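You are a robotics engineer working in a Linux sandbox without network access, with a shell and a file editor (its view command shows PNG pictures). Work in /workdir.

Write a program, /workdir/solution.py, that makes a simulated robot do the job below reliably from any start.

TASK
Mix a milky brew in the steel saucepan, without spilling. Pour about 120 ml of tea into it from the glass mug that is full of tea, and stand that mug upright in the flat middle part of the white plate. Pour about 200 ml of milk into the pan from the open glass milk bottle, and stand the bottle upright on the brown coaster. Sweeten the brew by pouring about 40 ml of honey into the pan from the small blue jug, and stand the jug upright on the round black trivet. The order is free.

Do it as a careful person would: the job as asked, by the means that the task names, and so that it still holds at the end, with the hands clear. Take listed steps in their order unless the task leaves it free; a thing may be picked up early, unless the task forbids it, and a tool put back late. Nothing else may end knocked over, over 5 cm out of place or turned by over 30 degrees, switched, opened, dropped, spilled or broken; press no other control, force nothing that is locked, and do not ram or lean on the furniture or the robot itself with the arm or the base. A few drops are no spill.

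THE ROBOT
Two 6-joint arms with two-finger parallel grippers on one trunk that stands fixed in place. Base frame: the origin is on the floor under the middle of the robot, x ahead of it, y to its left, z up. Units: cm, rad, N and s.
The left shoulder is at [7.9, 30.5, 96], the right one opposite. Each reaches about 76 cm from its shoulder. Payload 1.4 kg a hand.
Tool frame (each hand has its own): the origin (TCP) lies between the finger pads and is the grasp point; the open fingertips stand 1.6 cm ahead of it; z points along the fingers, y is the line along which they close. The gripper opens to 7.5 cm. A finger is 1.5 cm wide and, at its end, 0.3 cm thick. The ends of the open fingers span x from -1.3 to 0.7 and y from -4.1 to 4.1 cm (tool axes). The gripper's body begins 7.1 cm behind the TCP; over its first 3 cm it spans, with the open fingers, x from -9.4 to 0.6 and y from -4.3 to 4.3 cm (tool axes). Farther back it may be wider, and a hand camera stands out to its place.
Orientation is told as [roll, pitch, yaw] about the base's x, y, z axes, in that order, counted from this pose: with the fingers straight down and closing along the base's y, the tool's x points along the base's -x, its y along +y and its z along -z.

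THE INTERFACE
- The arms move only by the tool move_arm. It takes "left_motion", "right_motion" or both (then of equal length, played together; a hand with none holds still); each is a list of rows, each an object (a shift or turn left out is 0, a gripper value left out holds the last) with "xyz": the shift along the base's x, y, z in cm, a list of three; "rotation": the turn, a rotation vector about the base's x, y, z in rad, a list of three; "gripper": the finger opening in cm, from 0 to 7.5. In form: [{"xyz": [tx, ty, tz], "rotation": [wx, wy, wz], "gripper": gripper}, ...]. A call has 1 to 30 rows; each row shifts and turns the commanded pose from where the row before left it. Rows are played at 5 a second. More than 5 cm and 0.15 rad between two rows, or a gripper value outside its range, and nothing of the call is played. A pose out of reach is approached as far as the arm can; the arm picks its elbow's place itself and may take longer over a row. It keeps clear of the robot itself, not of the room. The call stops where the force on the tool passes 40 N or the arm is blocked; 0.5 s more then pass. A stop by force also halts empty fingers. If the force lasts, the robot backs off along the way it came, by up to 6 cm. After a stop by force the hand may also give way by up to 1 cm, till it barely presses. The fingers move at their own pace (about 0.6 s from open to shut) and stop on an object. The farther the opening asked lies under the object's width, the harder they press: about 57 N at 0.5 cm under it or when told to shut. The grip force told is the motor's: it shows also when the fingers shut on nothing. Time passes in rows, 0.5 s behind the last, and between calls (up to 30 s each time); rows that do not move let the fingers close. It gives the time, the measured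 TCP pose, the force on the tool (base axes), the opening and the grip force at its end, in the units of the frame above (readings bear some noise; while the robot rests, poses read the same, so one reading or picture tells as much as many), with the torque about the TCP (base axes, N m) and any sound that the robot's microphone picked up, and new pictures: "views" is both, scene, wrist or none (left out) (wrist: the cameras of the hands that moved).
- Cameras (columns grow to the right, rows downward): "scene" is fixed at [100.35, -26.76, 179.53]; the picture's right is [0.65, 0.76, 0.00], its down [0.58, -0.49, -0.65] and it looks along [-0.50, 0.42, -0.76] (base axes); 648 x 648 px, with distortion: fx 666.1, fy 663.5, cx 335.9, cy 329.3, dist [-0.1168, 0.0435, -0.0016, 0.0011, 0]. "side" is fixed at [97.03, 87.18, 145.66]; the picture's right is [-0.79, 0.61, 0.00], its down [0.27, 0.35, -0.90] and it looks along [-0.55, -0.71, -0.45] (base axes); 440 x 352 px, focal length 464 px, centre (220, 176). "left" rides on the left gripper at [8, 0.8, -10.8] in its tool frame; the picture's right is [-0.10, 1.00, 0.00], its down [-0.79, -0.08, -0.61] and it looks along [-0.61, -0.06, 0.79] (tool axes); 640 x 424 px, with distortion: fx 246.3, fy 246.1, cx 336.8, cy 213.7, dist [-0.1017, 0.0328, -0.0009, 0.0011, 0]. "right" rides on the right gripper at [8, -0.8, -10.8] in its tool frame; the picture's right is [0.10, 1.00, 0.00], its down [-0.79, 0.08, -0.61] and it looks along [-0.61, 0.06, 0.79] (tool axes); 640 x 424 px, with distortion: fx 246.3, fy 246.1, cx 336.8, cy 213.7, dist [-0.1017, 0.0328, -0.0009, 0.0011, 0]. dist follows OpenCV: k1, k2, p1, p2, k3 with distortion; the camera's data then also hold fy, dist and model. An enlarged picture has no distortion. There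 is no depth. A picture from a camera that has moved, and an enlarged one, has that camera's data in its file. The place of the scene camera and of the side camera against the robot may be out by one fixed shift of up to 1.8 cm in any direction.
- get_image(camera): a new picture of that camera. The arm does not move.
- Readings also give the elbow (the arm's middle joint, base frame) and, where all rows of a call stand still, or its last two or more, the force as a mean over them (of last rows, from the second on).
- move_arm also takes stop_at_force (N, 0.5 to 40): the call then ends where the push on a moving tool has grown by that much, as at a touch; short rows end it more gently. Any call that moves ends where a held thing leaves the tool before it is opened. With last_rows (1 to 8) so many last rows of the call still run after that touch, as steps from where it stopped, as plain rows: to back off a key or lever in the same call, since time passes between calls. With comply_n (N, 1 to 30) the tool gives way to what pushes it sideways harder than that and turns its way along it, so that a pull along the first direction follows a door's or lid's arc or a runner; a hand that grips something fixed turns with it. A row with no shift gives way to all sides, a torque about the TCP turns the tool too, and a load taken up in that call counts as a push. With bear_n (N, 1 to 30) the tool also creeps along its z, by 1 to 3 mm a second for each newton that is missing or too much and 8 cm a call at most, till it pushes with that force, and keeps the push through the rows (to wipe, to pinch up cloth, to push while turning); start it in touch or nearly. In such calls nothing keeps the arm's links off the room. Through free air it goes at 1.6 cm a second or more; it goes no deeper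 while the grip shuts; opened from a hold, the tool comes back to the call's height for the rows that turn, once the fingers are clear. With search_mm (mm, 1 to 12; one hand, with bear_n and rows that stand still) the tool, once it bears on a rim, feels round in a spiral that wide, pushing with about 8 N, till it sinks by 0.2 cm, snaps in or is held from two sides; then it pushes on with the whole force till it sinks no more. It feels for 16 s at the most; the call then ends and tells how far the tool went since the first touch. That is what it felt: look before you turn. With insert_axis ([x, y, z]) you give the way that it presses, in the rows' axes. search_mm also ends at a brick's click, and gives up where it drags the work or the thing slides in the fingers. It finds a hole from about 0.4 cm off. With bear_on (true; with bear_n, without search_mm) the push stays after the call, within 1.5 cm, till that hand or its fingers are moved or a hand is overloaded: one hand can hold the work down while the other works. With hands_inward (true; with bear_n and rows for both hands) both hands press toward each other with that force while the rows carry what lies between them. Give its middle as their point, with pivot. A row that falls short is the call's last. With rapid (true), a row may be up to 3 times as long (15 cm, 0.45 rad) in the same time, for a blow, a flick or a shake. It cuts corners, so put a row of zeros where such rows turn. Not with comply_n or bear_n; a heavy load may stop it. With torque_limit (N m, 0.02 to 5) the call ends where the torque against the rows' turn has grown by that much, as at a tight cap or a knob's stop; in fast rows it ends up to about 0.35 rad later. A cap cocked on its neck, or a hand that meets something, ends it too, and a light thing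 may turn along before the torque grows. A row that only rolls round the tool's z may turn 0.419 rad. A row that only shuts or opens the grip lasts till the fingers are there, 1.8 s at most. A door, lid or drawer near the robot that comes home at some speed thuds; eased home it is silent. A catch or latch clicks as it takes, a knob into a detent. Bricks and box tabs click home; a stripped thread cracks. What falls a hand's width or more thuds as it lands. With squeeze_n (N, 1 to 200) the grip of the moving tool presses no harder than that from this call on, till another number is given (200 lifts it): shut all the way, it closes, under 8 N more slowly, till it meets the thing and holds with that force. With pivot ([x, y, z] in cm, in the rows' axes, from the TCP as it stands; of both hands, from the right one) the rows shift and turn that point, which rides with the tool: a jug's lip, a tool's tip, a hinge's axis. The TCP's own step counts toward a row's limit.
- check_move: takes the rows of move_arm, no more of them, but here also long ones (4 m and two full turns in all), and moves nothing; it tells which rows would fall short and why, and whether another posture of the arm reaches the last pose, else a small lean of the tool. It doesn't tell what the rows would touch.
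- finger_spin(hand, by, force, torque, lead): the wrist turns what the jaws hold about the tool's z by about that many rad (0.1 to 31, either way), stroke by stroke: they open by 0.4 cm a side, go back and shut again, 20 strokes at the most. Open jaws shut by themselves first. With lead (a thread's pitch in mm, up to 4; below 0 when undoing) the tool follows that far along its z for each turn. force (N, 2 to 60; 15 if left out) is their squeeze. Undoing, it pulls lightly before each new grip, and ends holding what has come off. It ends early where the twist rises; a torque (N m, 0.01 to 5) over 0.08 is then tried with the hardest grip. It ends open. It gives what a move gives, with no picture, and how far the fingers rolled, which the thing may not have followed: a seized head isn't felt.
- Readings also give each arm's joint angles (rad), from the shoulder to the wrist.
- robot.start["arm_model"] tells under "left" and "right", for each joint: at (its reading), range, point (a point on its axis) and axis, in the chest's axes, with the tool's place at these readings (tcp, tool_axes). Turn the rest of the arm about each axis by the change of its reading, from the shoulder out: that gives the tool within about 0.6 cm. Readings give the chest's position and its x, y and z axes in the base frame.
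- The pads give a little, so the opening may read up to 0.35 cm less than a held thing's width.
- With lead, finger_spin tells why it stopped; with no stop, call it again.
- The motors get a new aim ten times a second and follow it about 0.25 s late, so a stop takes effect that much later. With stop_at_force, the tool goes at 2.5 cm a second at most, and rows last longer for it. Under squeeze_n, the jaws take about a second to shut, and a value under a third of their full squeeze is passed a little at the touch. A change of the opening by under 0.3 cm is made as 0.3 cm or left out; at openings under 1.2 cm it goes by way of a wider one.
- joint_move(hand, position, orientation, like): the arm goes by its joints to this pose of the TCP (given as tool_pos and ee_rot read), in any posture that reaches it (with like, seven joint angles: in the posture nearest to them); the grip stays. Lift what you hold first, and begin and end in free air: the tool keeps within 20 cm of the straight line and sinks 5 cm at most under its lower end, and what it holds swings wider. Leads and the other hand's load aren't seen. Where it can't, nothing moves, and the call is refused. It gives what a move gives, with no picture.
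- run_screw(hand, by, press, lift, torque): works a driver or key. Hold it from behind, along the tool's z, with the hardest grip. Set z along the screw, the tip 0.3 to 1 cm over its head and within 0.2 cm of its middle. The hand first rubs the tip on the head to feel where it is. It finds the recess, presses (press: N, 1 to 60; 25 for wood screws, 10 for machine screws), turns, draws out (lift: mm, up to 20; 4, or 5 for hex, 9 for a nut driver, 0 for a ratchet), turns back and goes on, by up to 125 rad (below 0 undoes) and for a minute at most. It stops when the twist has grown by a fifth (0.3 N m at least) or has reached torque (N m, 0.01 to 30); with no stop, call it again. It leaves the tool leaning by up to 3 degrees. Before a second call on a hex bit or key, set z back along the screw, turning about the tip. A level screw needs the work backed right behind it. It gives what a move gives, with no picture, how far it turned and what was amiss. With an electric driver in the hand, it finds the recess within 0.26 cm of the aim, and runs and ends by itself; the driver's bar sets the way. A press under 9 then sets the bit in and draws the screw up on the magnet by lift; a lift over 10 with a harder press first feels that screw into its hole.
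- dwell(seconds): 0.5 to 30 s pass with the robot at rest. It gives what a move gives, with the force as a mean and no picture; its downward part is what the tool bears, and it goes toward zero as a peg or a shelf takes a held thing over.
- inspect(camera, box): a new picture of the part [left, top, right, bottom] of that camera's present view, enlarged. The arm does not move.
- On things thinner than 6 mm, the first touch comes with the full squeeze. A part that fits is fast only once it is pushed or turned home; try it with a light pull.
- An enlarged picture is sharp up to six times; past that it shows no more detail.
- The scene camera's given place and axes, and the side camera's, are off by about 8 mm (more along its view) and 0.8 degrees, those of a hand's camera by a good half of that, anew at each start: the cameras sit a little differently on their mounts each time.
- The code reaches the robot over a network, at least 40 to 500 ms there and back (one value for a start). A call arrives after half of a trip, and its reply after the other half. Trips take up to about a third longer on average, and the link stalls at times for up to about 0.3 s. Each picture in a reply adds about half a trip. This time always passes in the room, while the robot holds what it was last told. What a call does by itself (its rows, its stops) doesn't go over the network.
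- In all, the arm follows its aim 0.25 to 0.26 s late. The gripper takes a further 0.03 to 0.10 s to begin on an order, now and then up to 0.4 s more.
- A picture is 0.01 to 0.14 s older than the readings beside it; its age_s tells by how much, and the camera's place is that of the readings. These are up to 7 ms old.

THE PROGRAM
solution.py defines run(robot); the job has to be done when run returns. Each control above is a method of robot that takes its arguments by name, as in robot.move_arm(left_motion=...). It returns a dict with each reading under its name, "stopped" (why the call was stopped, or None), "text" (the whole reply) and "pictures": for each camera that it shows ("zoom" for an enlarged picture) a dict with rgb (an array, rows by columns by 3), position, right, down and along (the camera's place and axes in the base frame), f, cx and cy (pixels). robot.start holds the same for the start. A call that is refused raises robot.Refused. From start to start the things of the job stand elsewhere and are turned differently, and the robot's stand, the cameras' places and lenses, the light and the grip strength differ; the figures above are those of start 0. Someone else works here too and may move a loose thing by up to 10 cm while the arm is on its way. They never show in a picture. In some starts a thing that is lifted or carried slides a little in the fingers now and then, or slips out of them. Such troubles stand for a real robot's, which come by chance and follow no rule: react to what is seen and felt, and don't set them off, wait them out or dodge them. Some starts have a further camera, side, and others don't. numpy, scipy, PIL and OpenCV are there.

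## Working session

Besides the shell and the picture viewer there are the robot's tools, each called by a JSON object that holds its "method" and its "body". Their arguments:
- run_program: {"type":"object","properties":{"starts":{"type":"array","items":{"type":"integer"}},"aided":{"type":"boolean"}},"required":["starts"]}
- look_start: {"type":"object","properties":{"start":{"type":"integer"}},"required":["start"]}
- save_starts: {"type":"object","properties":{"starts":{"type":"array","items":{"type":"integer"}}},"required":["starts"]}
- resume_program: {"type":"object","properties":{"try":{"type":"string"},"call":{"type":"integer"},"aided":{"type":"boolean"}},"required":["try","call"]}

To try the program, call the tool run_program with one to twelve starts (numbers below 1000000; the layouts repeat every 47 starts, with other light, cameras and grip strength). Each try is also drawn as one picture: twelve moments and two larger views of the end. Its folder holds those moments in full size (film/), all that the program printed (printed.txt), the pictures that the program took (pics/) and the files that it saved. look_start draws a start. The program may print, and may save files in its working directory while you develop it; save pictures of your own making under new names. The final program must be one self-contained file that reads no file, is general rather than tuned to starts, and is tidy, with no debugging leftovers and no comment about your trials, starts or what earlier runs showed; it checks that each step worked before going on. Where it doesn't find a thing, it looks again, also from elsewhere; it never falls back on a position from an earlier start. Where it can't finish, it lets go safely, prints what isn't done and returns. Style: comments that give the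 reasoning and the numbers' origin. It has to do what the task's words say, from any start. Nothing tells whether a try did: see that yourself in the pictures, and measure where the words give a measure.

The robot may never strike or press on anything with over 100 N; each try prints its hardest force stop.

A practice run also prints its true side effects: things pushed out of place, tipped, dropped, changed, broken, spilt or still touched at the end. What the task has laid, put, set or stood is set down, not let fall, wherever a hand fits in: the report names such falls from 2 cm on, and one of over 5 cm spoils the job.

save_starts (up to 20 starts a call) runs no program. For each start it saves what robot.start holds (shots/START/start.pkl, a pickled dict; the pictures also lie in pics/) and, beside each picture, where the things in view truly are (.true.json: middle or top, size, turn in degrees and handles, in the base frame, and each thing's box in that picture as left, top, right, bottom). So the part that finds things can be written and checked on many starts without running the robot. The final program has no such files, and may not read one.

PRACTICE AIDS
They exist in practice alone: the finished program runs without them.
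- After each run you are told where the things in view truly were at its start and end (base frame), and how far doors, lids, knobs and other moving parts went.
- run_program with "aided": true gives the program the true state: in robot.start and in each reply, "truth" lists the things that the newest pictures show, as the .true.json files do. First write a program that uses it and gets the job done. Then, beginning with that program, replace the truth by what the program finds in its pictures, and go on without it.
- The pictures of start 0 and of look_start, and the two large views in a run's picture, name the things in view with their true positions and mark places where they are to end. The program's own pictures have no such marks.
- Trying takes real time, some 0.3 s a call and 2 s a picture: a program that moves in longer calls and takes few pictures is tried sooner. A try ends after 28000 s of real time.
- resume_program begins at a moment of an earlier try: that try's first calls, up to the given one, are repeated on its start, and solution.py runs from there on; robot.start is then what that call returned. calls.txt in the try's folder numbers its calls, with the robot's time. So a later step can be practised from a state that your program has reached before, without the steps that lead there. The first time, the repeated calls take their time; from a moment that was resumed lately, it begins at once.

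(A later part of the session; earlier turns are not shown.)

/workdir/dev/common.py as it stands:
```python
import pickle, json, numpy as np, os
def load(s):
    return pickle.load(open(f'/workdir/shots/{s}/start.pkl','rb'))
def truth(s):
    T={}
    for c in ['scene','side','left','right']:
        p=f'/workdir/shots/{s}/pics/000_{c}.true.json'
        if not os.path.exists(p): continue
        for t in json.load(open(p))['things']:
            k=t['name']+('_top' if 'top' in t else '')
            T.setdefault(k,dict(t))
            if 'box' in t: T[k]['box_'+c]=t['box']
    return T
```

```bash
cd /workdir/dev; cat > lib0.py <<'E'
import numpy as np, pickle, json, time
import cv2
from scipy.spatial.transform import Rotation as Rot
R_DOWN=np.diag([-1.,1.,-1.])
SIDE={'left':1.,'right':-1.}
def rot(v): return Rot.from_rotvec(v).as_matrix()
def rx(a): return rot([a,0,0])
def ry(a): return rot([0,a,0])
def rz(a): return rot([0,0,a])
def rotvec(R): return Rot.from_matrix(R).as_rotvec()
def aim(az,pitch,roll=0.):
    "tool z at azimuth az, pitched down by pitch; camera below"
    return rz(az)@ry(np.pi/2+pitch)@rz(roll)
WR=np.array([4.4,0,16.63])
def fk(hand,a):
    "a: geometric angles (azimuth, q2,q3,q4, yaw, roll)"
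    p=np.array([6,30*SIDE[hand],96.]);R=rz(a[0]);p=p+R@[2,0,0]
    R=R@ry(a[1]);e=p+R@[0,0,26.4]
    R=R@ry(a[2]);w4=e+R@[-6,0,24.5]
    R=R@ry(a[3]);w=w4+R@[0,0,7.4]
    R=R@rx(a[4])@rz(a[5])
    return w+R@WR,R,(p,e,w4,w)
LO=np.array([-2.5,-1.536,0.035,-1.536,-1.536,-2.059]);HI=np.array([2.5,2.059,3.054,1.536,1.536,2.059])
def ik(hand,p,R):
    w=p-R@WR-[6,30*SIDE[hand],96.]
    a0=np.arctan2(w[1],w[0]);M=rz(-a0)@R
    a4=np.arcsin(np.clip(-M[1,2],-1,1));pit=np.arctan2(M[0,2],M[2,2])%(2*np.pi)
    a5=np.arctan2(M[1,0],M[1,1])
    x=np.hypot(w[0],w[1])-2-7.4*np.sin(pit);z=w[2]-7.4*np.cos(pit)
    L1,L2=26.4,np.hypot(6,24.5);off=np.arctan2(6,24.5)
    c=(x*x+z*z-L1*L1-L2*L2)/(2*L1*L2)
    if abs(c)>1: return None
    b=np.arccos(c);a1=np.arctan2(x,z)-np.arctan2(L2*np.sin(b),L1+L2*np.cos(b))
    a2=b+off
    return np.array([a0,a1,a2,pit-a1-a2,a4,a5])
def ok(a,m=0.): return a is not None and (a>LO+m).all() and (a<HI-m).all()
def angles(hand,q):
    s=-SIDE[hand]
    return np.array([s*q[0],q[1],q[3],q[4],s*(q[5]-np.pi/2),s*q[6]])
def pose(r,hand):
    return np.array(r[hand+'_tool_pos']),Rot.from_euler('xyz',r[hand+'_ee_rot']).as_matrix()@R_DOWN
def project(c,P):
    d=np.asarray(P,float)-c['position'];z=d@c['along'];x=d@c['right']/z;y=d@c['down']/z
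    k=c.get('dist')
    if k is not None:
        r2=x*x+y*y;g=1+k[0]*r2+k[1]*r2*r2
        x,y=x*g+2*k[2]*x*y+k[3]*(r2+2*x*x),y*g+k[2]*(r2+2*y*y)+2*k[3]*x*y
    return np.stack([c['cx']+c['f']*x,c['cy']+c.get('fy',c['f'])*y],-1)
class Bot:
    def __init__(s,robot):
        s.r=robot;s.last=robot.start;s.cmd={h:pose(robot.start,h) for h in SIDE};s.pics=dict(robot.start['pictures']);s.log=[]
    def rows(s,hand,poses,step=3.,turn=.1):
        p,R=s.cmd[hand];out=[]
        for q,S in poses:
            w=rotvec(S@R.T);n=int(max(1,np.ceil(np.linalg.norm(q-p)/step),np.ceil(np.linalg.norm(w)/turn)))
            out+=[{'xyz':((q-p)/n).tolist(),'rotation':(w/n).tolist()} for _ in range(n)];p,R=np.array(q,float),S
        s.cmd[hand]=(p,R);return out
    def move(s,hand,poses,step=3.,turn=.1,grip=None,**kw):
        rows=s.rows(hand,poses,step,turn)
        if grip is not None: rows[0]['gripper']=grip
        for i in range(0,len(rows),30):
            r=s.r.move_arm(**{hand+'_motion':rows[i:i+30]},**kw);s.last=r
            for k in r:
                if 'reach' in k: print('REACH',r[k])
            if r['stopped']: print('STOP',r['stopped']);s.cmd[hand]=pose(r,hand);break
        p,R=pose(r,hand)
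        print(hand,'t',r['time_s'],'at',p,'err',(p-s.cmd[hand][0]).round(2),np.degrees(rotvec(R@s.cmd[hand][1].T)).round(1),'F',r[hand+'_contact_force'],r[hand+'_torque'],r[hand+'_grip_width'],r[hand+'_grasp_force'])
        return r
    def jmove(s,hand,p,R,**kw):
        a=ik(hand,*s.cmd[hand]);b=ik(hand,np.array(p,float),R)
        assert ok(b),b
        n=int(np.ceil(np.abs(b-a).max()/.06))+1
        return s.move(hand,[fk(hand,a+(b-a)*t)[:2] for t in np.linspace(0,1,n+1)[1:]],step=4.9,turn=.14,**kw)
    def snap(s,cam,tag=''):
        r=s.r.get_image(camera=cam);s.pics[cam]=r['pictures'][cam]
        s.log.append(dict(tag=tag,cam=cam,pic=s.pics[cam],read={k:v for k,v in s.last.items() if k!='pictures'},truth=r.get('truth')))
        return s.pics[cam]
    def zoom(s,cam,P,half,tag=''):
        c=s.pics[cam];H,W=c['rgb'].shape[:2]
        if cam in SIDE:
            p,R=pose(s.last,cam);c=dict(c);c0=s.r.start['pictures'][cam];p0,R0=pose(s.r.start,cam)
            c['position']=p+R@R0.T@(c0['position']-p0)
            for k in('right','down','along'):c[k]=R@R0.T@c0[k]
        u,v=project(c,P);h=half*c['f']/np.linalg.norm(np.array(P)-c['position']);w=h*W/H
        box=[int(np.clip(x,0,m)) for x,m in zip([u-w,v-h,u+w,v+h],[W,H,W,H])]
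        try: r=s.r.inspect(camera=cam,box=box)
        except s.r.Refused as e: print('refused',e,box);return None
        z=r['pictures']['zoom'];s.log.append(dict(tag=tag,cam=cam+'_zoom',pic=z,box=box,read={k:v for k,v in s.last.items() if k!='pictures'},truth=r.get('truth')))
        return z
    def save(s): pickle.dump(s.log,open('log.pkl','wb'))
def things(truth):
    T={}
    for t in truth:
        n={'glass mug':'mug','steel saucepan':'pan','glass milk bottle':'bottle','milk jug':'jug','white plate':'plate','coaster':'coaster','trivet':'trivet'}.get(t['name'])
        if not n or n in T: continue
        c=np.array(t.get('centre',t.get('top')),float);y=np.radians(t['yaw']);d=np.array([np.cos(y),np.sin(y),0])
        c=c-d*{'mug':1.2,'pan':9.2,'jug':2.0}.get(n,0);c[2]=90
        T[n]=(c,y)
    return T
E
cat > p1.py <<'E'
def run(robot):
    b=Bot(robot);T=things(robot.start['truth']);D=np.radians
    print(T)
    for h in SIDE:
        p,R=b.cmd[h];b.move(h,[(np.array([p[0]-3,p[1],101]),R)])
        b.jmove(h,[30,30*SIDE[h],120],aim(0,D(30)))
    b.snap('scene','up');b.snap('left','up');b.snap('right','up')
    def look(h,P,az,dist,el,half,tag):
        R=aim(D(az),D(37.7+el));cam=np.array(P)-dist*(R@np.array([-.61,0,.79]))
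        p=cam-R@np.array([8,.8*SIDE[h],-10.8])
        print(tag,p,ik(h,p,R))
        if not ok(ik(h,p,R)): print('no');return
        b.move(h,[(np.array([*b.cmd[h][0][:2],max(p[2],115)]),b.cmd[h][1])])
        b.jmove(h,[p[0],p[1],max(p[2],115)],R);b.move(h,[(p,R)])
        b.snap(h,tag);b.zoom(h,P,half,tag)
    look('left',T['bottle'][0]+[0,0,9.4],20,32,0,11,'bottle')
    look('right',T['mug'][0]+[0,0,6],60,26,0,8,'mug')
    look('right',T['mug'][0]+[0,0,6],45,26,20,8,'mug2')
    look('left',T['pan'][0]+[0,-8,6],-10,40,12,14,'pan')
    look('left',T['jug'][0]+[0,0,5],-30,24,0,7,'jug')
    # the hands look at each other
    for h in SIDE:
        b.move(h,[(np.array([*b.cmd[h][0][:2],115]),b.cmd[h][1])])
        b.jmove(h,[35,30*SIDE[h],120],aim(0,D(30)))
    b.jmove('left',[50,15,125],aim(0,0))
    look('right',[40,15,126],70,42,0,16,'hand_side')
    b.zoom('scene',[40,15,126],20,'hand');b.zoom('side',[40,15,126],20,'hand')
    b.jmove('left',[50,15,125],aim(0,0,D(90)))
    b.snap('right','hand_r90');b.zoom('right',[40,15,126],16,'hand_r90')
    b.jmove('left',[50,15,125],aim(0,0,D(-90)))
    b.zoom('right',[40,15,126],16,'hand_r-90')
    b.save()
E
cat > mk.sh <<'E'
#!/bin/bash
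cd /workdir/dev; cat "$@" > ../solution.py
E
chmod +x mk.sh; ./mk.sh lib0.py p1.py
python3 - <<'E'
from lib0 import *
from common import *
d=load(0)
for h in SIDE:
    p,R=pose(d,h);a=angles(h,d[h+'_joint angles']);print(a,ik(h,p,R),fk(h,a)[0],p)
    print(ik(h,np.array([30,30*SIDE[h],120.]),aim(0,.52)))
E
```

```text
[ 0.269       0.127       2.079       0.935      -0.00520367  0.278     ] [ 0.26940046  0.12765715  2.07864619  0.93584357 -0.00535656  0.27740397] [29.18660791 37.73442506 88.45422755] [29.17 37.74 88.45]
[ 0.         -0.58534603  1.61553439  1.06060796 -0.          0.        ]
[ 0.005       0.14        2.065       0.934       0.00520367 -0.003     ] [ 0.00561203  0.13841191  2.06680713  0.93435669  0.0049932  -0.00338801] [ 30.63750473 -29.97654919  88.41679458] [ 30.58 -29.96  88.42]
[ 0.         -0.58534603  1.61553439  1.06060796 -0.          0.        ]
```

{"method": "run_program", "body": {"starts": [0,35], "aided": true}}

```text
start 0: the program crashed; ended at 29 s after 18 calls; force stops 0; side effects: none; picture: runs/005_start0/film.png
truly, at the start (base frame, cm): glass mug middle [51.1, 5.9, 96.1], turned -135.0 degrees; steel saucepan middle [57.0, 16.0, 96.2], turned -90.0 degrees; white plate top [44.9, -16.2, 90.8], turned -97.0 degrees; glass milk bottle middle [61.6, 47.4, 99.4], turned 92.0 degrees; coaster top [46.0, 52.7, 90.6], turned -179.0 degrees; milk jug middle [40.3, 22.8, 95.0], turned 63.0 degrees; trivet top [70.0, 2.0, 91.8], turned -90.0 degrees; teaspoon middle [45.0, -40.0, 90.7], turned 0.0 degrees; white plate middle [44.9, -16.2, 91.0], turned -97.0 degrees; coaster middle [46.0, 52.7, 90.3], turned -179.0 degrees; tea cupboard drawer middle [59.2, -37.5, 77.9], slid to 0.0 (shut 0.0, open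 47.5); top drawer unit drawer middle [59.1, 25.0, 77.9], slid to 0.0 (shut 0.0, open 47.5); tea strainer middle [66.5, -25.0, 92.4], turned 82.0 degrees; second drawer unit drawer middle [59.1, 25.0, 63.5], slid to 0.0 (shut 0.0, open 47.5); ginger slice middle [69.8, -49.2, 91.7], turned -90.0 degrees; ginger slice middle [68.2, -53.7, 91.7], turned -43.0 degrees
truly, at the end (base frame, cm): glass mug middle [51.1, 5.9, 96.1], turned -135.0 degrees; steel saucepan middle [57.0, 16.0, 96.2], turned -90.0 degrees; white plate top [44.9, -16.2, 90.8], turned -97.0 degrees; glass milk bottle middle [61.6, 47.4, 99.4], turned 92.0 degrees; coaster top [46.0, 52.7, 90.6], turned -179.0 degrees; milk jug middle [40.3, 22.8, 95.0], turned 63.0 degrees; trivet top [70.0, 2.0, 91.8], turned -90.0 degrees; coaster middle [46.0, 52.7, 90.3], turned -179.0 degrees; white plate middle [44.9, -16.2, 91.0], turned -97.0 degrees; trivet middle [70.0, 2.0, 90.9], turned -90.0 degrees; cooktop plus key middle [67.8, 67.6, 95.8], slid to -0.0 (shut 0.0, open 0.2); tea strainer middle [66.5, -25.0, 92.4], turned 82.0 degrees; cooktop minus key middle [67.8, 72.7, 95.8], slid to -0.0 (shut 0.0, open 0.2); wooden spoon middle [78.0, 56.5, 90.8], turned 2.0 degrees; gold jar lid middle [82.0, -9.5, 99.2], turned -102.0 degrees; honey jar middle [82.0, -9.5, 94.8], turned -102.0 degrees
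truly, parts that move: tea cupboard drawer slides from 0 (shut) to 475 (open) mm: 0 at the start, 0 to 0 on the way, 0 at the end; top drawer unit drawer slides from 0 (shut) to 475 (open) mm: 0 at the start, 0 to 0 on the way, 0 at the end; second drawer unit drawer slides from 0 (shut) to 475 (open) mm: 0 at the start, 0 to 0 on the way, 0 at the end; cooktop plus key slides from 0 (shut) to 2 (open) mm: -0 at the start, -0 to -0 on the way, -0 at the end; cooktop minus key slides from 0 (shut) to 2 (open) mm: -0 at the start, -0 to -0 on the way, -0 at the end
), np.float64(1.0995574287564276)), 'trivet': (array([70.,  2., 90.]), np.float64(-1.5707963267948966))}
left t 1.7 at [ 26.13  37.69 100.67] err [-0.04 -0.05 -0.33] [-0.1  0.6  0.1] F [-0.4, -1.3, -2.2] [0.0, -0.02, 0.05] 7.5 0.0
left t 4.5 at [ 29.95  30.06 119.52] err [-0.05  0.06 -0.48] [ 0.1  1.  -0.1] F [-0.5, -0.9, -0.1] [0.07, 0.11, 0.01] 7.5 0.1
right t 6.3 at [ 27.6  -29.94 100.77] err [ 0.02  0.02 -0.23] [-0.   0.7  0.1] F [2.5, -0.2, -0.5] [-0.02, -0.02, 0.0] 7.5 0.1
right t 9.5 at [ 29.86 -30.   119.68] err [-0.14  0.   -0.32] [-0.1  0.8  0.2] F [-1.2, -0.6, -5.4] [-0.03, -0.03, 0.09] 7.5 0.0
bottle [44.48769739 40.32028899 99.14001644] [ 0.23104743 -0.11977234  2.12521998  0.22671827 -0.09329762 -0.07238174]
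left t 12.0 at [ 29.97  30.03 114.97] err [-0.03  0.03 -0.03] [ 0.1  0.2 -0.1] F [0.6, -0.4, 3.6] [0.02, 0.12, -0.01] 7.5 0.1
left t 15.3 at [ 44.23  40.02 114.76] err [-0.26 -0.3  -0.24] [-0.1  0.5 -0.7] F [-2.5, -1.1, -3.3] [-0.05, 0.06, -0.02] 7.5 0.1
left t 17.2 at [44.51 40.21 99.58] err [ 0.02 -0.11  0.44] [ 0.2 -0.4 -0.5] F [-1.7, -0.3, 1.7] [-0.01, 0.02, -0.08] 7.5 0.0
mug [44.99914794 -3.68815144 95.7372564 ] [ 0.47223772  0.24125482  1.86058846  0.21323165 -0.44478988 -0.37728022]
right t 19.3 at [ 29.72 -29.99 115.2 ] err [-0.28  0.01  0.2 ] [-0.1  0.   0.2] F [0.5, -0.9, 4.1] [0.0, 0.1, 0.02] 7.5 0.0
right t 23.9 at [ 45.    -3.93 115.09] err [ 0.   -0.24  0.09] [ 0.  -0.1 -0.6] F [-8.3, -3.4, -8.6] [0.01, -0.06, -0.11] 7.5 0.1
right t 26.1 at [45.26 -3.7  96.48] err [ 0.26 -0.01  0.74] [ 0.3 -0.6 -0.5] F [0.9, 0.7, 2.5] [-0.05, 0.09, -0.05] 7.5 0.1
mug2 [ 43.00479416  -1.06383499 100.03284079] [ 0.6486459   0.42302056  1.28311748  0.87594129 -0.07291092 -0.1157971 ]
right t 29.2 at [ 45.03  -3.89 115.17] err [ 0.03 -0.2   0.17] [ 0.1 -0.4 -0.1] F [-7.4, -3.6, -8.2] [0.06, -0.09, -0.02] 7.5 0.0
Traceback (most recent call last):
  File "solution.py", line 117, in run
    look('right',T['mug'][0]+[0,0,6],45,26,20,8,'mug2')
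    ~~~~^^^^^^^^^^^^^^^^^^^^^^^^^^^^^^^^^^^^^^^^^^^^^^^
  File "solution.py", line 113, in look
    b.jmove(h,[p[0],p[1],max(p[2],115)],R);b.move(h,[(p,R)])
    ~~~~~~~^^^^^^^^^^^^^^^^^^^^^^^^^^^^^^^
  File "solution.py", line 71, in jmove
    assert ok(b),b
           ~~^^^
AssertionError: None

start 35: the program crashed; ended at 19 s after 13 calls; force stops 0; side effects: none; picture: runs/005_start35/film.png
truly, at the start (base frame, cm): glass mug middle [56.1, 10.9, 96.1], turned -135.0 degrees; steel saucepan middle [62.0, 21.0, 96.2], turned -90.0 degrees; white plate top [54.0, -6.0, 90.8], turned -90.0 degrees; glass milk bottle middle [67.1, 47.7, 99.4], turned -96.0 degrees; coaster top [44.9, 56.4, 90.6], turned -76.0 degrees; milk jug middle [44.5, 27.6, 95.0], turned 90.0 degrees; trivet top [75.0, 7.0, 91.8], turned -90.0 degrees; teaspoon middle [50.0, -35.0, 90.7], turned 0.0 degrees; coaster middle [44.9, 56.4, 90.3], turned -76.0 degrees; white plate middle [54.0, -6.0, 91.0], turned -90.0 degrees; top drawer unit drawer middle [64.1, 30.0, 77.9], slid to 0.0 (shut 0.0, open 47.5); tea cupboard drawer middle [64.2, -32.5, 77.9], slid to 0.0 (shut 0.0, open 47.5); second drawer unit drawer middle [64.1, 30.0, 63.5], slid to 0.0 (shut 0.0, open 47.5); tea strainer middle [71.5, -20.0, 92.4], turned 82.0 degrees
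truly, at the end (base frame, cm): glass mug middle [56.1, 10.9, 96.1], turned -135.0 degrees; steel saucepan middle [62.0, 21.0, 96.2], turned -90.0 degrees; white plate top [54.0, -6.0, 90.8], turned -90.0 degrees; glass milk bottle middle [67.1, 47.7, 99.4], turned -96.0 degrees; coaster top [44.9, 56.4, 90.6], turned -76.0 degrees; milk jug middle [44.5, 27.6, 95.0], turned 90.0 degrees; trivet top [75.0, 7.0, 91.8], turned -90.0 degrees; coaster middle [44.9, 56.4, 90.3], turned -76.0 degrees; top drawer unit drawer middle [64.1, 30.0, 77.9], slid to 0.0 (shut 0.0, open 47.5); teaspoon middle [50.0, -35.0, 90.7], turned 0.0 degrees; cooktop plus key middle [72.8, 72.6, 95.8], slid to -0.0 (shut 0.0, open 0.2); second drawer unit drawer middle [64.1, 30.0, 63.5], slid to 0.0 (shut 0.0, open 47.5); wooden spoon middle [83.0, 61.5, 90.8], turned 2.0 degrees; white plate middle [54.0, -6.0, 91.0], turned -90.0 degrees; trivet middle [75.0, 7.0, 90.9], turned -90.0 degrees; cooktop minus key middle [72.8, 77.7, 95.8], slid to -0.0 (shut 0.0, open 0.2)
truly, parts that move: top drawer unit drawer slides from 0 (shut) to 475 (open) mm: 0 at the start, 0 to 0 on the way, 0 at the end; tea cupboard drawer slides from 0 (shut) to 475 (open) mm: 0 at the start, 0 to 0 on the way, 0 at the end; second drawer unit drawer slides from 0 (shut) to 475 (open) mm: 0 at the start, 0 to 0 on the way, 0 at the end; cooktop plus key slides from 0 (shut) to 2 (open) mm: -0 at the start, -0 to -0 on the way, -0 at the end; cooktop minus key slides from 0 (shut) to 2 (open) mm: -0 at the start, -0 to -0 on the way, -0 at the end
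{'mug': (array([56.94852814, 11.74852814, 90.        ]), np.float64(-2.356194490192345)), 'pan': (array([62. , 30.2, 90. ]), np.float64(-1.5707963267948966)), 'plate': (array([54., -6., 90.]), np.float64(-1.5707963267948966)), 'bottle': (array([67.1, 47.7, 90. ]), np.float64(-1.6755160819145565)), 'coaster': (array([44.9, 56.4, 90. ]), np.float64(-1.3264502315156905)), 'jug': (array([44.5, 25.6, 90. ]), np.float64(1.5707963267948966)), 'trivet': (array([75.,  7., 90.]), np.float64(-1.5707963267948966))}
left t 1.7 at [ 27.58  29.96 100.65] err [-0.02 -0.04 -0.35] [ 0.   0.6 -0.1] F [0.1, 0.5, -3.1] [-0.03, -0.07, -0.02] 7.5 0.0
left t 4.4 at [ 29.85  30.1  119.53] err [-0.15  0.1  -0.47] [-0.1  1.2  0. ] F [0.2, -0.9, -2.7] [-0.03, 0.06, -0.02] 7.5 0.0
right t 6.2 at [ 27.5  -30.26 100.65] err [-0.09 -0.02 -0.35] [ 0.   0.8 -0.1] F [-1.8, -0.2, -3.2] [-0.01, -0.08, -0.01] 7.5 0.2
right t 9.0 at [ 29.88 -29.9  119.63] err [-0.12  0.1  -0.37] [0.3 0.9 0.2] F [-0.5, -2.0, -0.4] [0.03, 0.08, 0.06] 7.5 0.0
bottle [49.98769739 40.62028899 99.14001644] [ 0.20329899  0.08742679  1.92116894  0.22535534 -0.11518067 -0.0895371 ]
left t 11.0 at [ 29.93  30.05 115.1 ] err [-0.07  0.05  0.1 ] [-0.1  0.5 -0.2] F [0.0, -0.2, 3.8] [0.01, 0.1, 0.03] 7.5 0.1
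left t 14.9 at [ 49.72  40.38 114.92] err [-0.27 -0.24 -0.08] [-0.1  0.3 -0.6] F [-4.9, -1.6, -4.9] [0.02, 0.04, -0.07] 7.5 0.1
left t 16.8 at [50.08 40.4  99.71] err [ 0.09 -0.22  0.57] [ 0.1 -0.6 -0.5] F [2.2, 1.3, 2.4] [-0.02, 0.15, -0.07] 7.5 0.0
mug [49.99914794  1.31184856 95.7372564 ] [ 0.52099489  0.49096416  1.51800591  0.29120576 -0.40867594 -0.34129237]
right t 18.5 at [ 29.94 -29.92 115.17] err [-0.06  0.08  0.17] [0.3 0.  0.2] F [0.7, 0.3, 5.2] [-0.02, 0.15, 0.05] 7.5 0.1
Traceback (most recent call last):
  File "solution.py", line 116, in run
    look('right',T['mug'][0]+[0,0,6],60,26,0,8,'mug')
    ~~~~^^^^^^^^^^^^^^^^^^^^^^^^^^^^^^^^^^^^^^^^^^^^^
  File "solution.py", line 113, in look
    b.jmove(h,[p[0],p[1],max(p[2],115)],R);b.move(h,[(p,R)])
    ~~~~~~~^^^^^^^^^^^^^^^^^^^^^^^^^^^^^^^
  File "solution.py", line 71, in jmove
    assert ok(b),b
           ~~^^^
AssertionError: None
```

```bash
cd /workdir/dev; cat >> lib0.py <<'E'
import sys
def run(robot):
    import traceback
    out=sys.stdout;sys.stdout=open('out.txt','w');b=Bot(robot)
    try: main(robot,b)
    except Exception: traceback.print_exc(file=sys.stdout);traceback.print_exc(file=out,limit=-2)
    b.save();sys.stdout.close();sys.stdout=out
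E
cat > p1.py <<'E'
def main(robot,b):
    T=things(robot.start['truth']);D=np.radians
    for h in SIDE:
        p,R=b.cmd[h];b.move(h,[(np.array([p[0]-3,p[1],101]),R)])
        b.jmove(h,[30,30*SIDE[h],120],aim(0,D(30)))
    b.snap('scene','up');b.snap('left','up');b.snap('right','up')
    def look(h,P,az,dist,el,half,tag):
        R=aim(D(az),D(37.7+el));cam=np.array(P)-dist*(R@np.array([-.61,0,.79]))
        p=cam-R@np.array([8,.8*SIDE[h],-10.8])
        if not ok(ik(h,p,R)): print('no',tag);return
        R1=aim(D(az),D(20))
        b.jmove(h,[p[0],p[1],max(p[2],116)],R1);b.move(h,[(p,R)])
        b.snap(h,tag);b.zoom(h,P,half,tag);b.move(h,[(np.array([p[0],p[1],max(p[2],116)]),R1)])
    look('left',T['bottle'][0]+[0,0,9.4],20,32,0,11,'bottle')
    look('right',T['mug'][0]+[0,0,6],50,26,0,8,'mug')
    look('right',T['mug'][0]+[0,0,6],45,30,20,8,'mug2')
    b.jmove('right',[30,-30,120],aim(0,D(30)))
    look('left',T['pan'][0]+[0,-8,6],-10,40,14,14,'pan')
    look('left',T['jug'][0]+[0,0,5],-20,24,0,7,'jug')
    look('left',T['jug'][0]+[0,0,5],-20,22,45,7,'jug_top')
    b.jmove('left',[50,15,125],aim(0,0))
    look('right',[40,15,126],70,42,0,16,'hand_side')
    b.zoom('scene',[40,15,126],20,'hand');b.zoom('side',[40,15,126],20,'hand')
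    b.jmove('left',[50,15,125],aim(0,0,D(90)))
    look('right',[40,15,126],70,42,0,16,'hand_r90')
    b.jmove('left',[50,15,125],aim(0,0,D(-90)))
    look('right',[40,15,126],70,42,0,16,'hand_r-90')
E
./mk.sh lib0.py p1.py
cat > mont.py <<'E'
import pickle,sys,cv2,numpy as np,glob
def last(s): return sorted(glob.glob(f'/workdir/runs/*_start{s}'))[-1]
def montage(items,out,cols=3,w=640):
    ims=[]
    for tag,rgb in items:
        im=rgb[:,:,::-1].copy();im=cv2.resize(im,(w,int(im.shape[0]*w/im.shape[1])),interpolation=cv2.INTER_AREA if im.shape[1]>w else cv2.INTER_CUBIC)
        cv2.putText(im,tag,(5,18),0,.6,(0,255,0),2);ims.append(im)
    rows=[]
    for i in range(0,len(ims),cols):
        r=ims[i:i+cols];H=max(x.shape[0] for x in r)
        r=[np.vstack([x,np.zeros((H-x.shape[0],w,3),np.uint8)]) for x in r]
        r+=[np.zeros((H,w,3),np.uint8)]*(cols-len(r));rows.append(np.hstack(r))
    cv2.imwrite(out,np.vstack(rows))
if __name__=='__main__':
    d=sys.argv[1];d=last(d) if d.isdigit() else d
    L=pickle.load(open(d+'/log.pkl','rb'));sel=eval(sys.argv[2]) if len(sys.argv)>2 else range(len(L))
    cols=int(sys.argv[3]) if len(sys.argv)>3 else 3;w=int(sys.argv[4]) if len(sys.argv)>4 else 640
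    print(d,len(L))
    montage([(f"{i} {L[i]['cam']} {L[i]['tag']}",L[i]['pic']['rgb'][::-1,::-1] if L[i]['cam'][0] in 'lr' else L[i]['pic']['rgb']) for i in sel if i<len(L)],'/workdir/viz/m.png',cols,w)
E
```

```text
(no output)
```

{"method": "run_program", "body": {"starts": [35], "aided": true}}

```text
start 35: the program ran to its end; ended at 82 s after 44 calls; force stops 0; side effects: none; picture: runs/006_start35/film.png
truly, at the start (base frame, cm): glass mug middle [56.1, 10.9, 96.1], turned -135.0 degrees; steel saucepan middle [62.0, 21.0, 96.2], turned -90.0 degrees; white plate top [54.0, -6.0, 90.8], turned -90.0 degrees; glass milk bottle middle [67.1, 47.7, 99.4], turned -96.0 degrees; coaster top [44.9, 56.4, 90.6], turned -76.0 degrees; milk jug middle [44.5, 27.6, 95.0], turned 90.0 degrees; trivet top [75.0, 7.0, 91.8], turned -90.0 degrees; teaspoon middle [50.0, -35.0, 90.7], turned 0.0 degrees; coaster middle [44.9, 56.4, 90.3], turned -76.0 degrees; white plate middle [54.0, -6.0, 91.0], turned -90.0 degrees; top drawer unit drawer middle [64.1, 30.0, 77.9], slid to 0.0 (shut 0.0, open 47.5); tea cupboard drawer middle [64.2, -32.5, 77.9], slid to 0.0 (shut 0.0, open 47.5); second drawer unit drawer middle [64.1, 30.0, 63.5], slid to 0.0 (shut 0.0, open 47.5); tea strainer middle [71.5, -20.0, 92.4], turned 82.0 degrees
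truly, at the end (base frame, cm): glass mug middle [56.1, 10.9, 96.1], turned -135.0 degrees; steel saucepan middle [62.0, 21.0, 96.2], turned -90.0 degrees; white plate top [54.0, -6.0, 90.8], turned -90.0 degrees; glass milk bottle middle [67.1, 47.7, 99.4], turned -96.0 degrees; coaster top [44.9, 56.4, 90.6], turned -76.0 degrees; milk jug middle [44.5, 27.6, 95.0], turned 90.0 degrees; trivet top [75.0, 7.0, 91.8], turned -90.0 degrees; teaspoon middle [50.0, -35.0, 90.7], turned 0.0 degrees; white plate middle [54.0, -6.0, 91.0], turned -90.0 degrees; trivet middle [75.0, 7.0, 90.9], turned -90.0 degrees
truly, parts that move: top drawer unit drawer slides from 0 (shut) to 475 (open) mm: 0 at the start, 0 to 0 on the way, 0 at the end; tea cupboard drawer slides from 0 (shut) to 475 (open) mm: 0 at the start, 0 to 0 on the way, 0 at the end; second drawer unit drawer slides from 0 (shut) to 475 (open) mm: 0 at the start, 0 to 0 on the way, 0 at the end; cooktop plus key slides from 0 (shut) to 2 (open) mm: -0 at the start, -0 to -0 on the way, -0 at the end; cooktop minus key slides from 0 (shut) to 2 (open) mm: -0 at the start, -0 to -0 on the way, -0 at the end
```

```bash
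cd /workdir/dev; grep -v " t " ../runs/*6_start35/out.txt; python3 mont.py 35 "range(0,15)"
```

```text
no hand_side
no hand_r90
no hand_r-90
/workdir/runs/006_start35 17
```

View /workdir/viz/m.png

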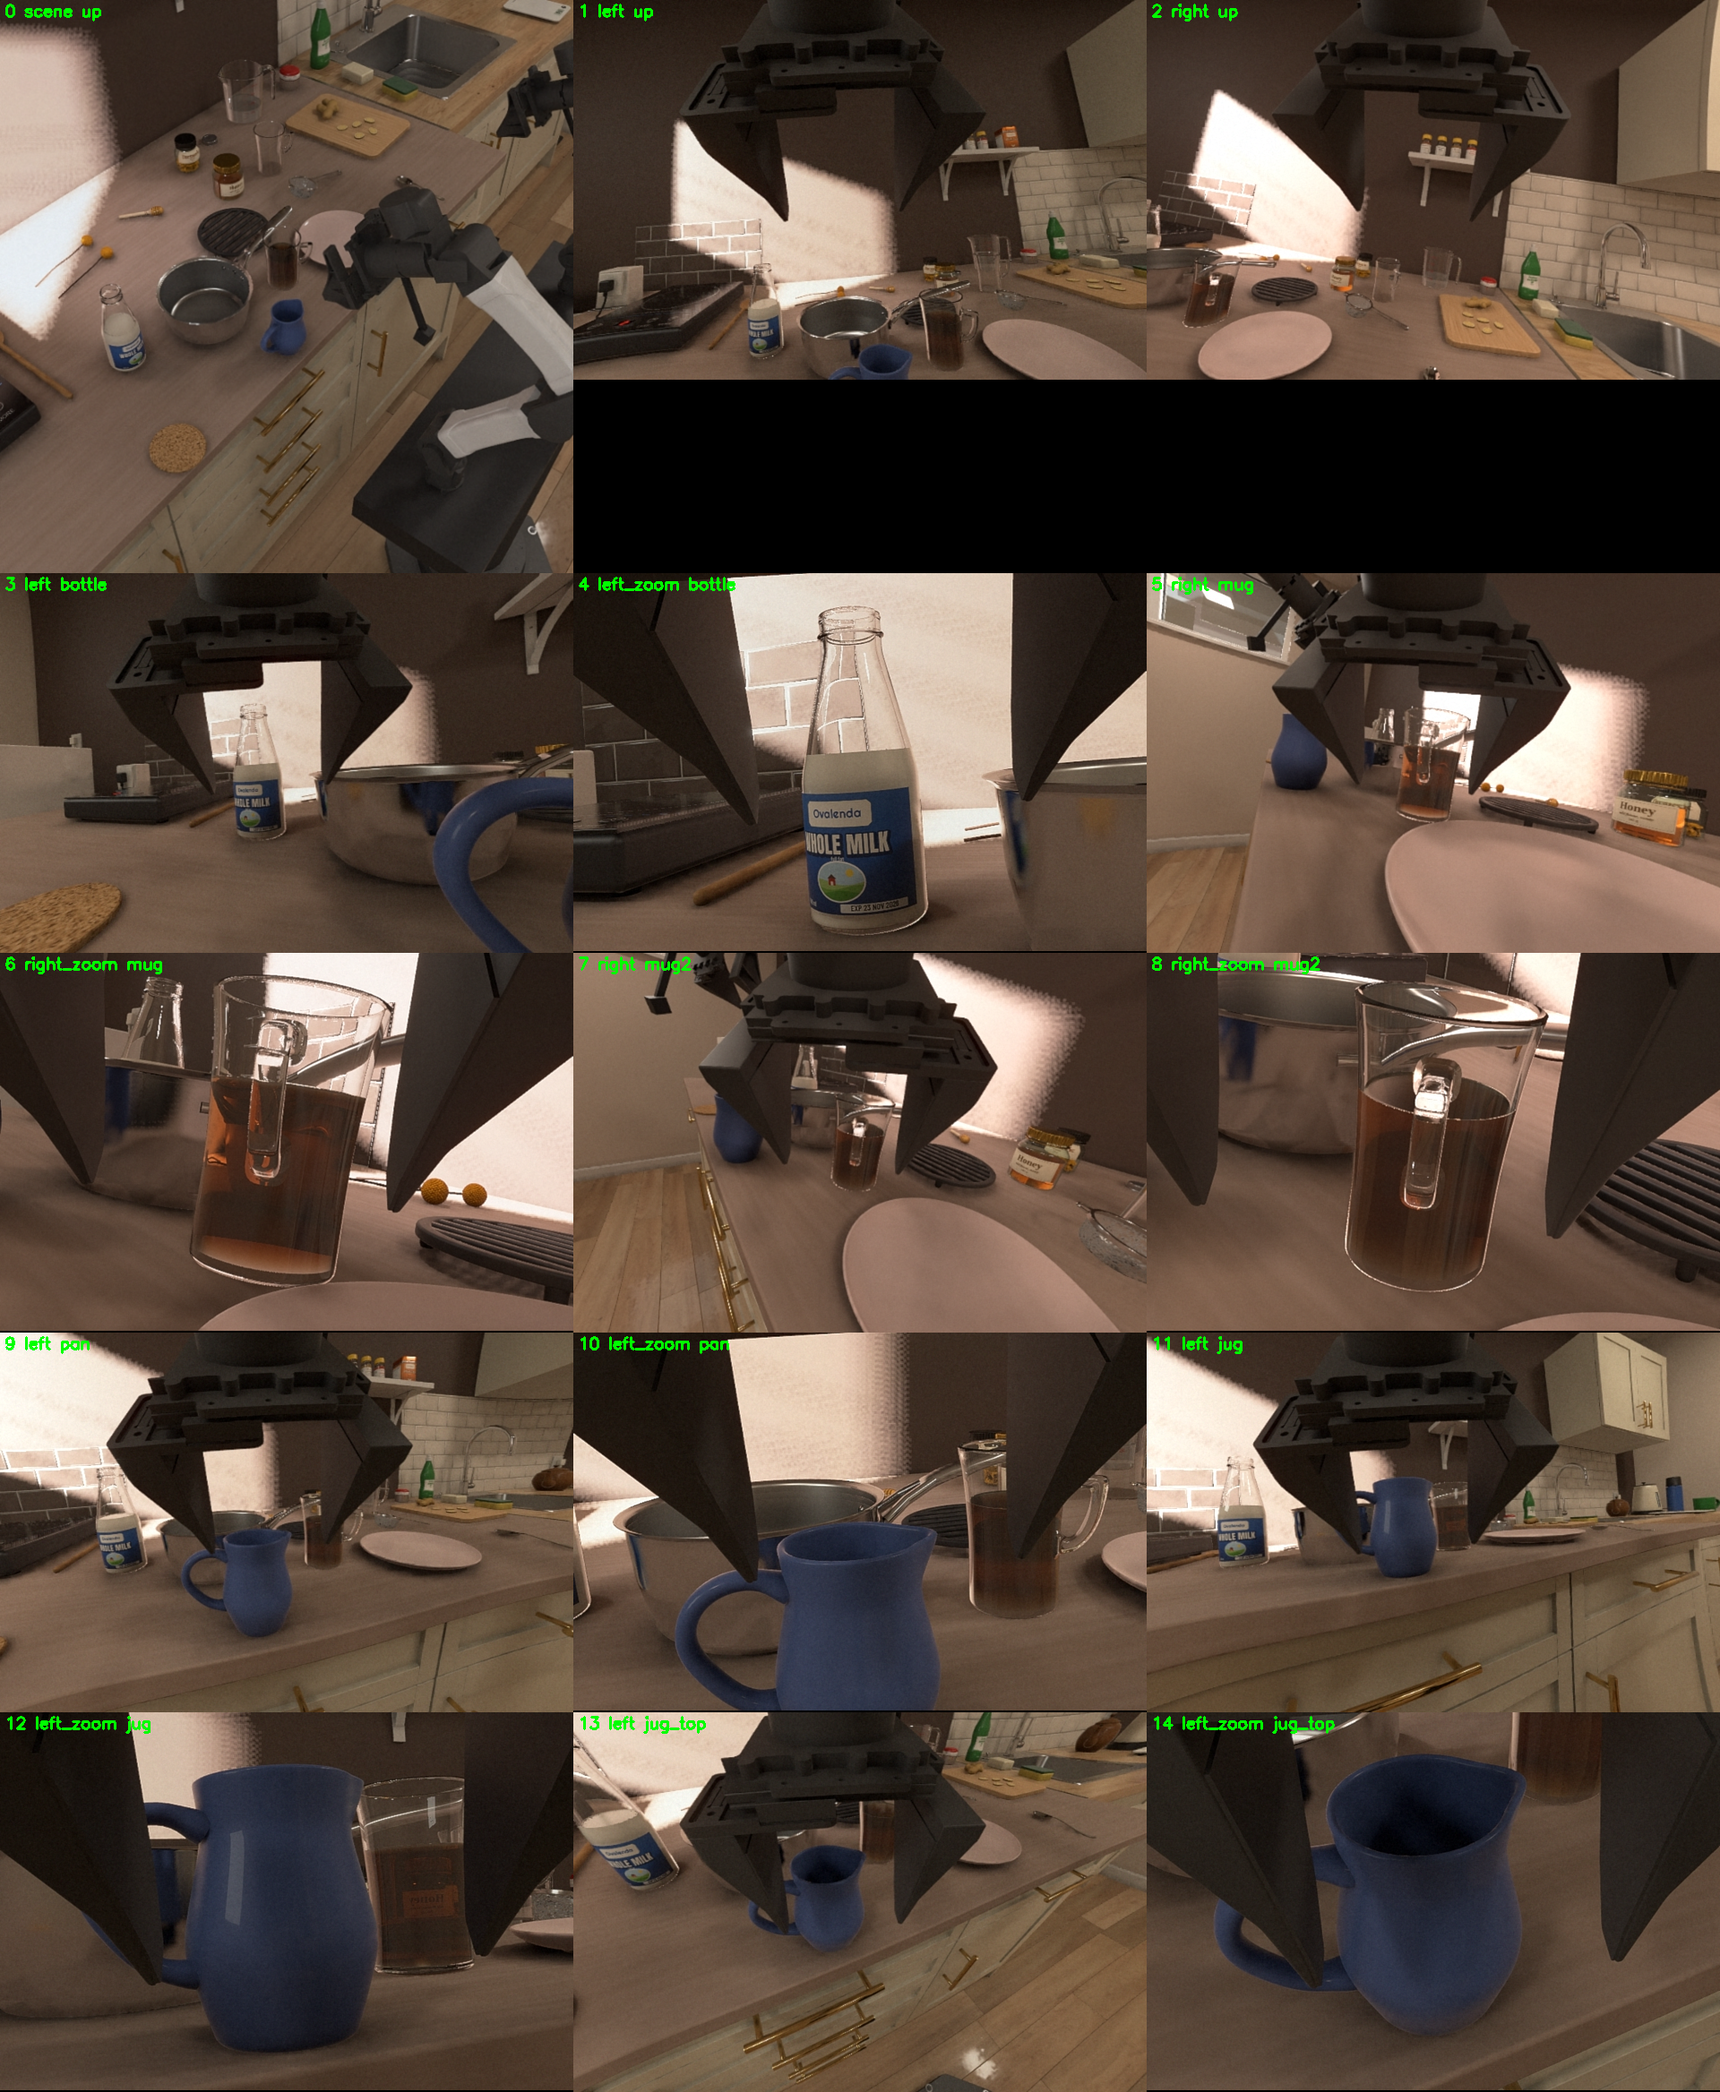

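```bash
cd /workdir/dev; cat > p1.py <<'E'
def main(robot,b):
    T=things(robot.start['truth']);D=np.radians
    for h in SIDE:
        p,R=b.cmd[h];b.move(h,[(np.array([p[0]-3,p[1],101]),R)])
        b.jmove(h,[30,30*SIDE[h],120],aim(0,D(30)))
    b.zoom('scene',T['jug'][0]+[0,0,6],8,'jug')
    def look(h,P,az,dist,el,half,tag,off=0):
        R=aim(D(az),D(37.7+el-off));cam=np.array(P)-dist*(aim(D(az),D(el))[:,2])
        p=cam-R@np.array([8,.8*SIDE[h],-10.8])
        if not ok(ik(h,p,R)): print('no',tag,p,ik(h,p,R));return
        R1=aim(D(az),D(30))
        b.jmove(h,[p[0],p[1],max(p[2],116)],R1);b.jmove(h,p,R)
        b.zoom(h,P,half,tag);b.jmove(h,np.array([p[0],p[1],max(p[2],116)]),R1)
    J=T['jug'][0];az=np.degrees(np.arctan2(J[1]-30,J[0]-6))
    look('left',J+[0,0,9],az,18,55,4.5,'jug55',22)
    look('left',J+[0,0,9],az,17,65,4.5,'jug65',26)
    look('left',J+[0,0,9],az,16,78,4.5,'jug78',26)
    look('left',J+[0,0,5],az,30,0,7.5,'jug side',14)
    b.jmove('left',[30,30,120],aim(0,D(10)))
    b.jmove('left',[45,20,115],aim(0,0))
    P=np.array([33,20,116.])
    R=aim(D(90),D(20));b.jmove('right',[33,-10,121],R)
    b.zoom('right',P,15,'hand_side')
    b.jmove('left',[45,20,119.4],aim(0,0)@rz(0))
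    b.jmove('left',[45,24.4,119.4],aim(0,0,D(90)))
    b.zoom('right',P+[0,0,3],15,'hand_r90')
    b.jmove('left',[45,15.6,119.4],aim(0,0,D(-90)))
    b.zoom('right',P+[0,0,3],15,'hand_r-90')
E
./mk.sh lib0.py p1.py
```

```text
(no output)
```

{"method": "run_program", "body": {"starts": [19], "aided": true}}

```text
start 19: the program ran to its end; ended at 57 s after 23 calls; force stops 0; side effects: none; picture: runs/007_start19/film.png
truly, at the start (base frame, cm): glass mug middle [51.1, 5.9, 96.1], turned -135.0 degrees; steel saucepan middle [57.0, 16.0, 96.2], turned -90.0 degrees; white plate top [43.4, -18.6, 90.8], turned -79.0 degrees; glass milk bottle middle [55.8, 42.4, 99.4], turned -108.0 degrees; coaster top [40.8, 47.9, 90.6], turned 93.0 degrees; milk jug middle [40.6, 21.3, 95.0], turned 69.0 degrees; trivet top [70.0, 2.0, 91.8], turned -90.0 degrees; teaspoon middle [45.0, -40.0, 90.7], turned 0.0 degrees; coaster middle [40.8, 47.9, 90.3], turned 93.0 degrees; white plate middle [43.4, -18.6, 91.0], turned -79.0 degrees; top drawer unit drawer middle [59.1, 25.0, 77.9], slid to 0.0 (shut 0.0, open 47.5); tea cupboard drawer middle [59.2, -37.5, 77.9], slid to 0.0 (shut 0.0, open 47.5); second drawer unit drawer middle [59.1, 25.0, 63.5], slid to 0.0 (shut 0.0, open 47.5); tea strainer middle [66.5, -25.0, 92.4], turned 82.0 degrees; ginger slice middle [68.2, -53.7, 91.7], turned -43.0 degrees
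truly, at the end (base frame, cm): glass mug middle [51.1, 5.9, 96.1], turned -135.0 degrees; steel saucepan middle [57.0, 16.0, 96.2], turned -90.0 degrees; white plate top [43.4, -18.6, 90.8], turned -79.0 degrees; glass milk bottle middle [55.8, 42.4, 99.4], turned -108.0 degrees; coaster top [40.8, 47.9, 90.6], turned 93.0 degrees; milk jug middle [40.6, 21.3, 95.0], turned 69.0 degrees; trivet top [70.0, 2.0, 91.8], turned -90.0 degrees; white plate middle [43.4, -18.6, 91.0], turned -79.0 degrees
truly, parts that move: top drawer unit drawer slides from 0 (shut) to 475 (open) mm: 0 at the start, 0 to 0 on the way, 0 at the end; tea cupboard drawer slides from 0 (shut) to 475 (open) mm: 0 at the start, 0 to 0 on the way, 0 at the end; second drawer unit drawer slides from 0 (shut) to 475 (open) mm: 0 at the start, 0 to 0 on the way, 0 at the end
```

```bash
cd /workdir/dev; grep -v " t " ../runs/*7_start19/out.txt; python3 mont.py 19 "range(0,15)"
```

```text
no jug65 [ 42.59061848  17.75049511 105.73729845] [-0.32280227  0.49817098  0.86401883  1.54732106 -0.00471382 -0.01994234]
no jug78 [ 44.1604411   17.26091511 103.89239737] None
REACH row 12 (row 12: the arm would meet the robot's body; short by 0.9 cm and 0.0 rad)
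/workdir/runs/007_start19 6
```

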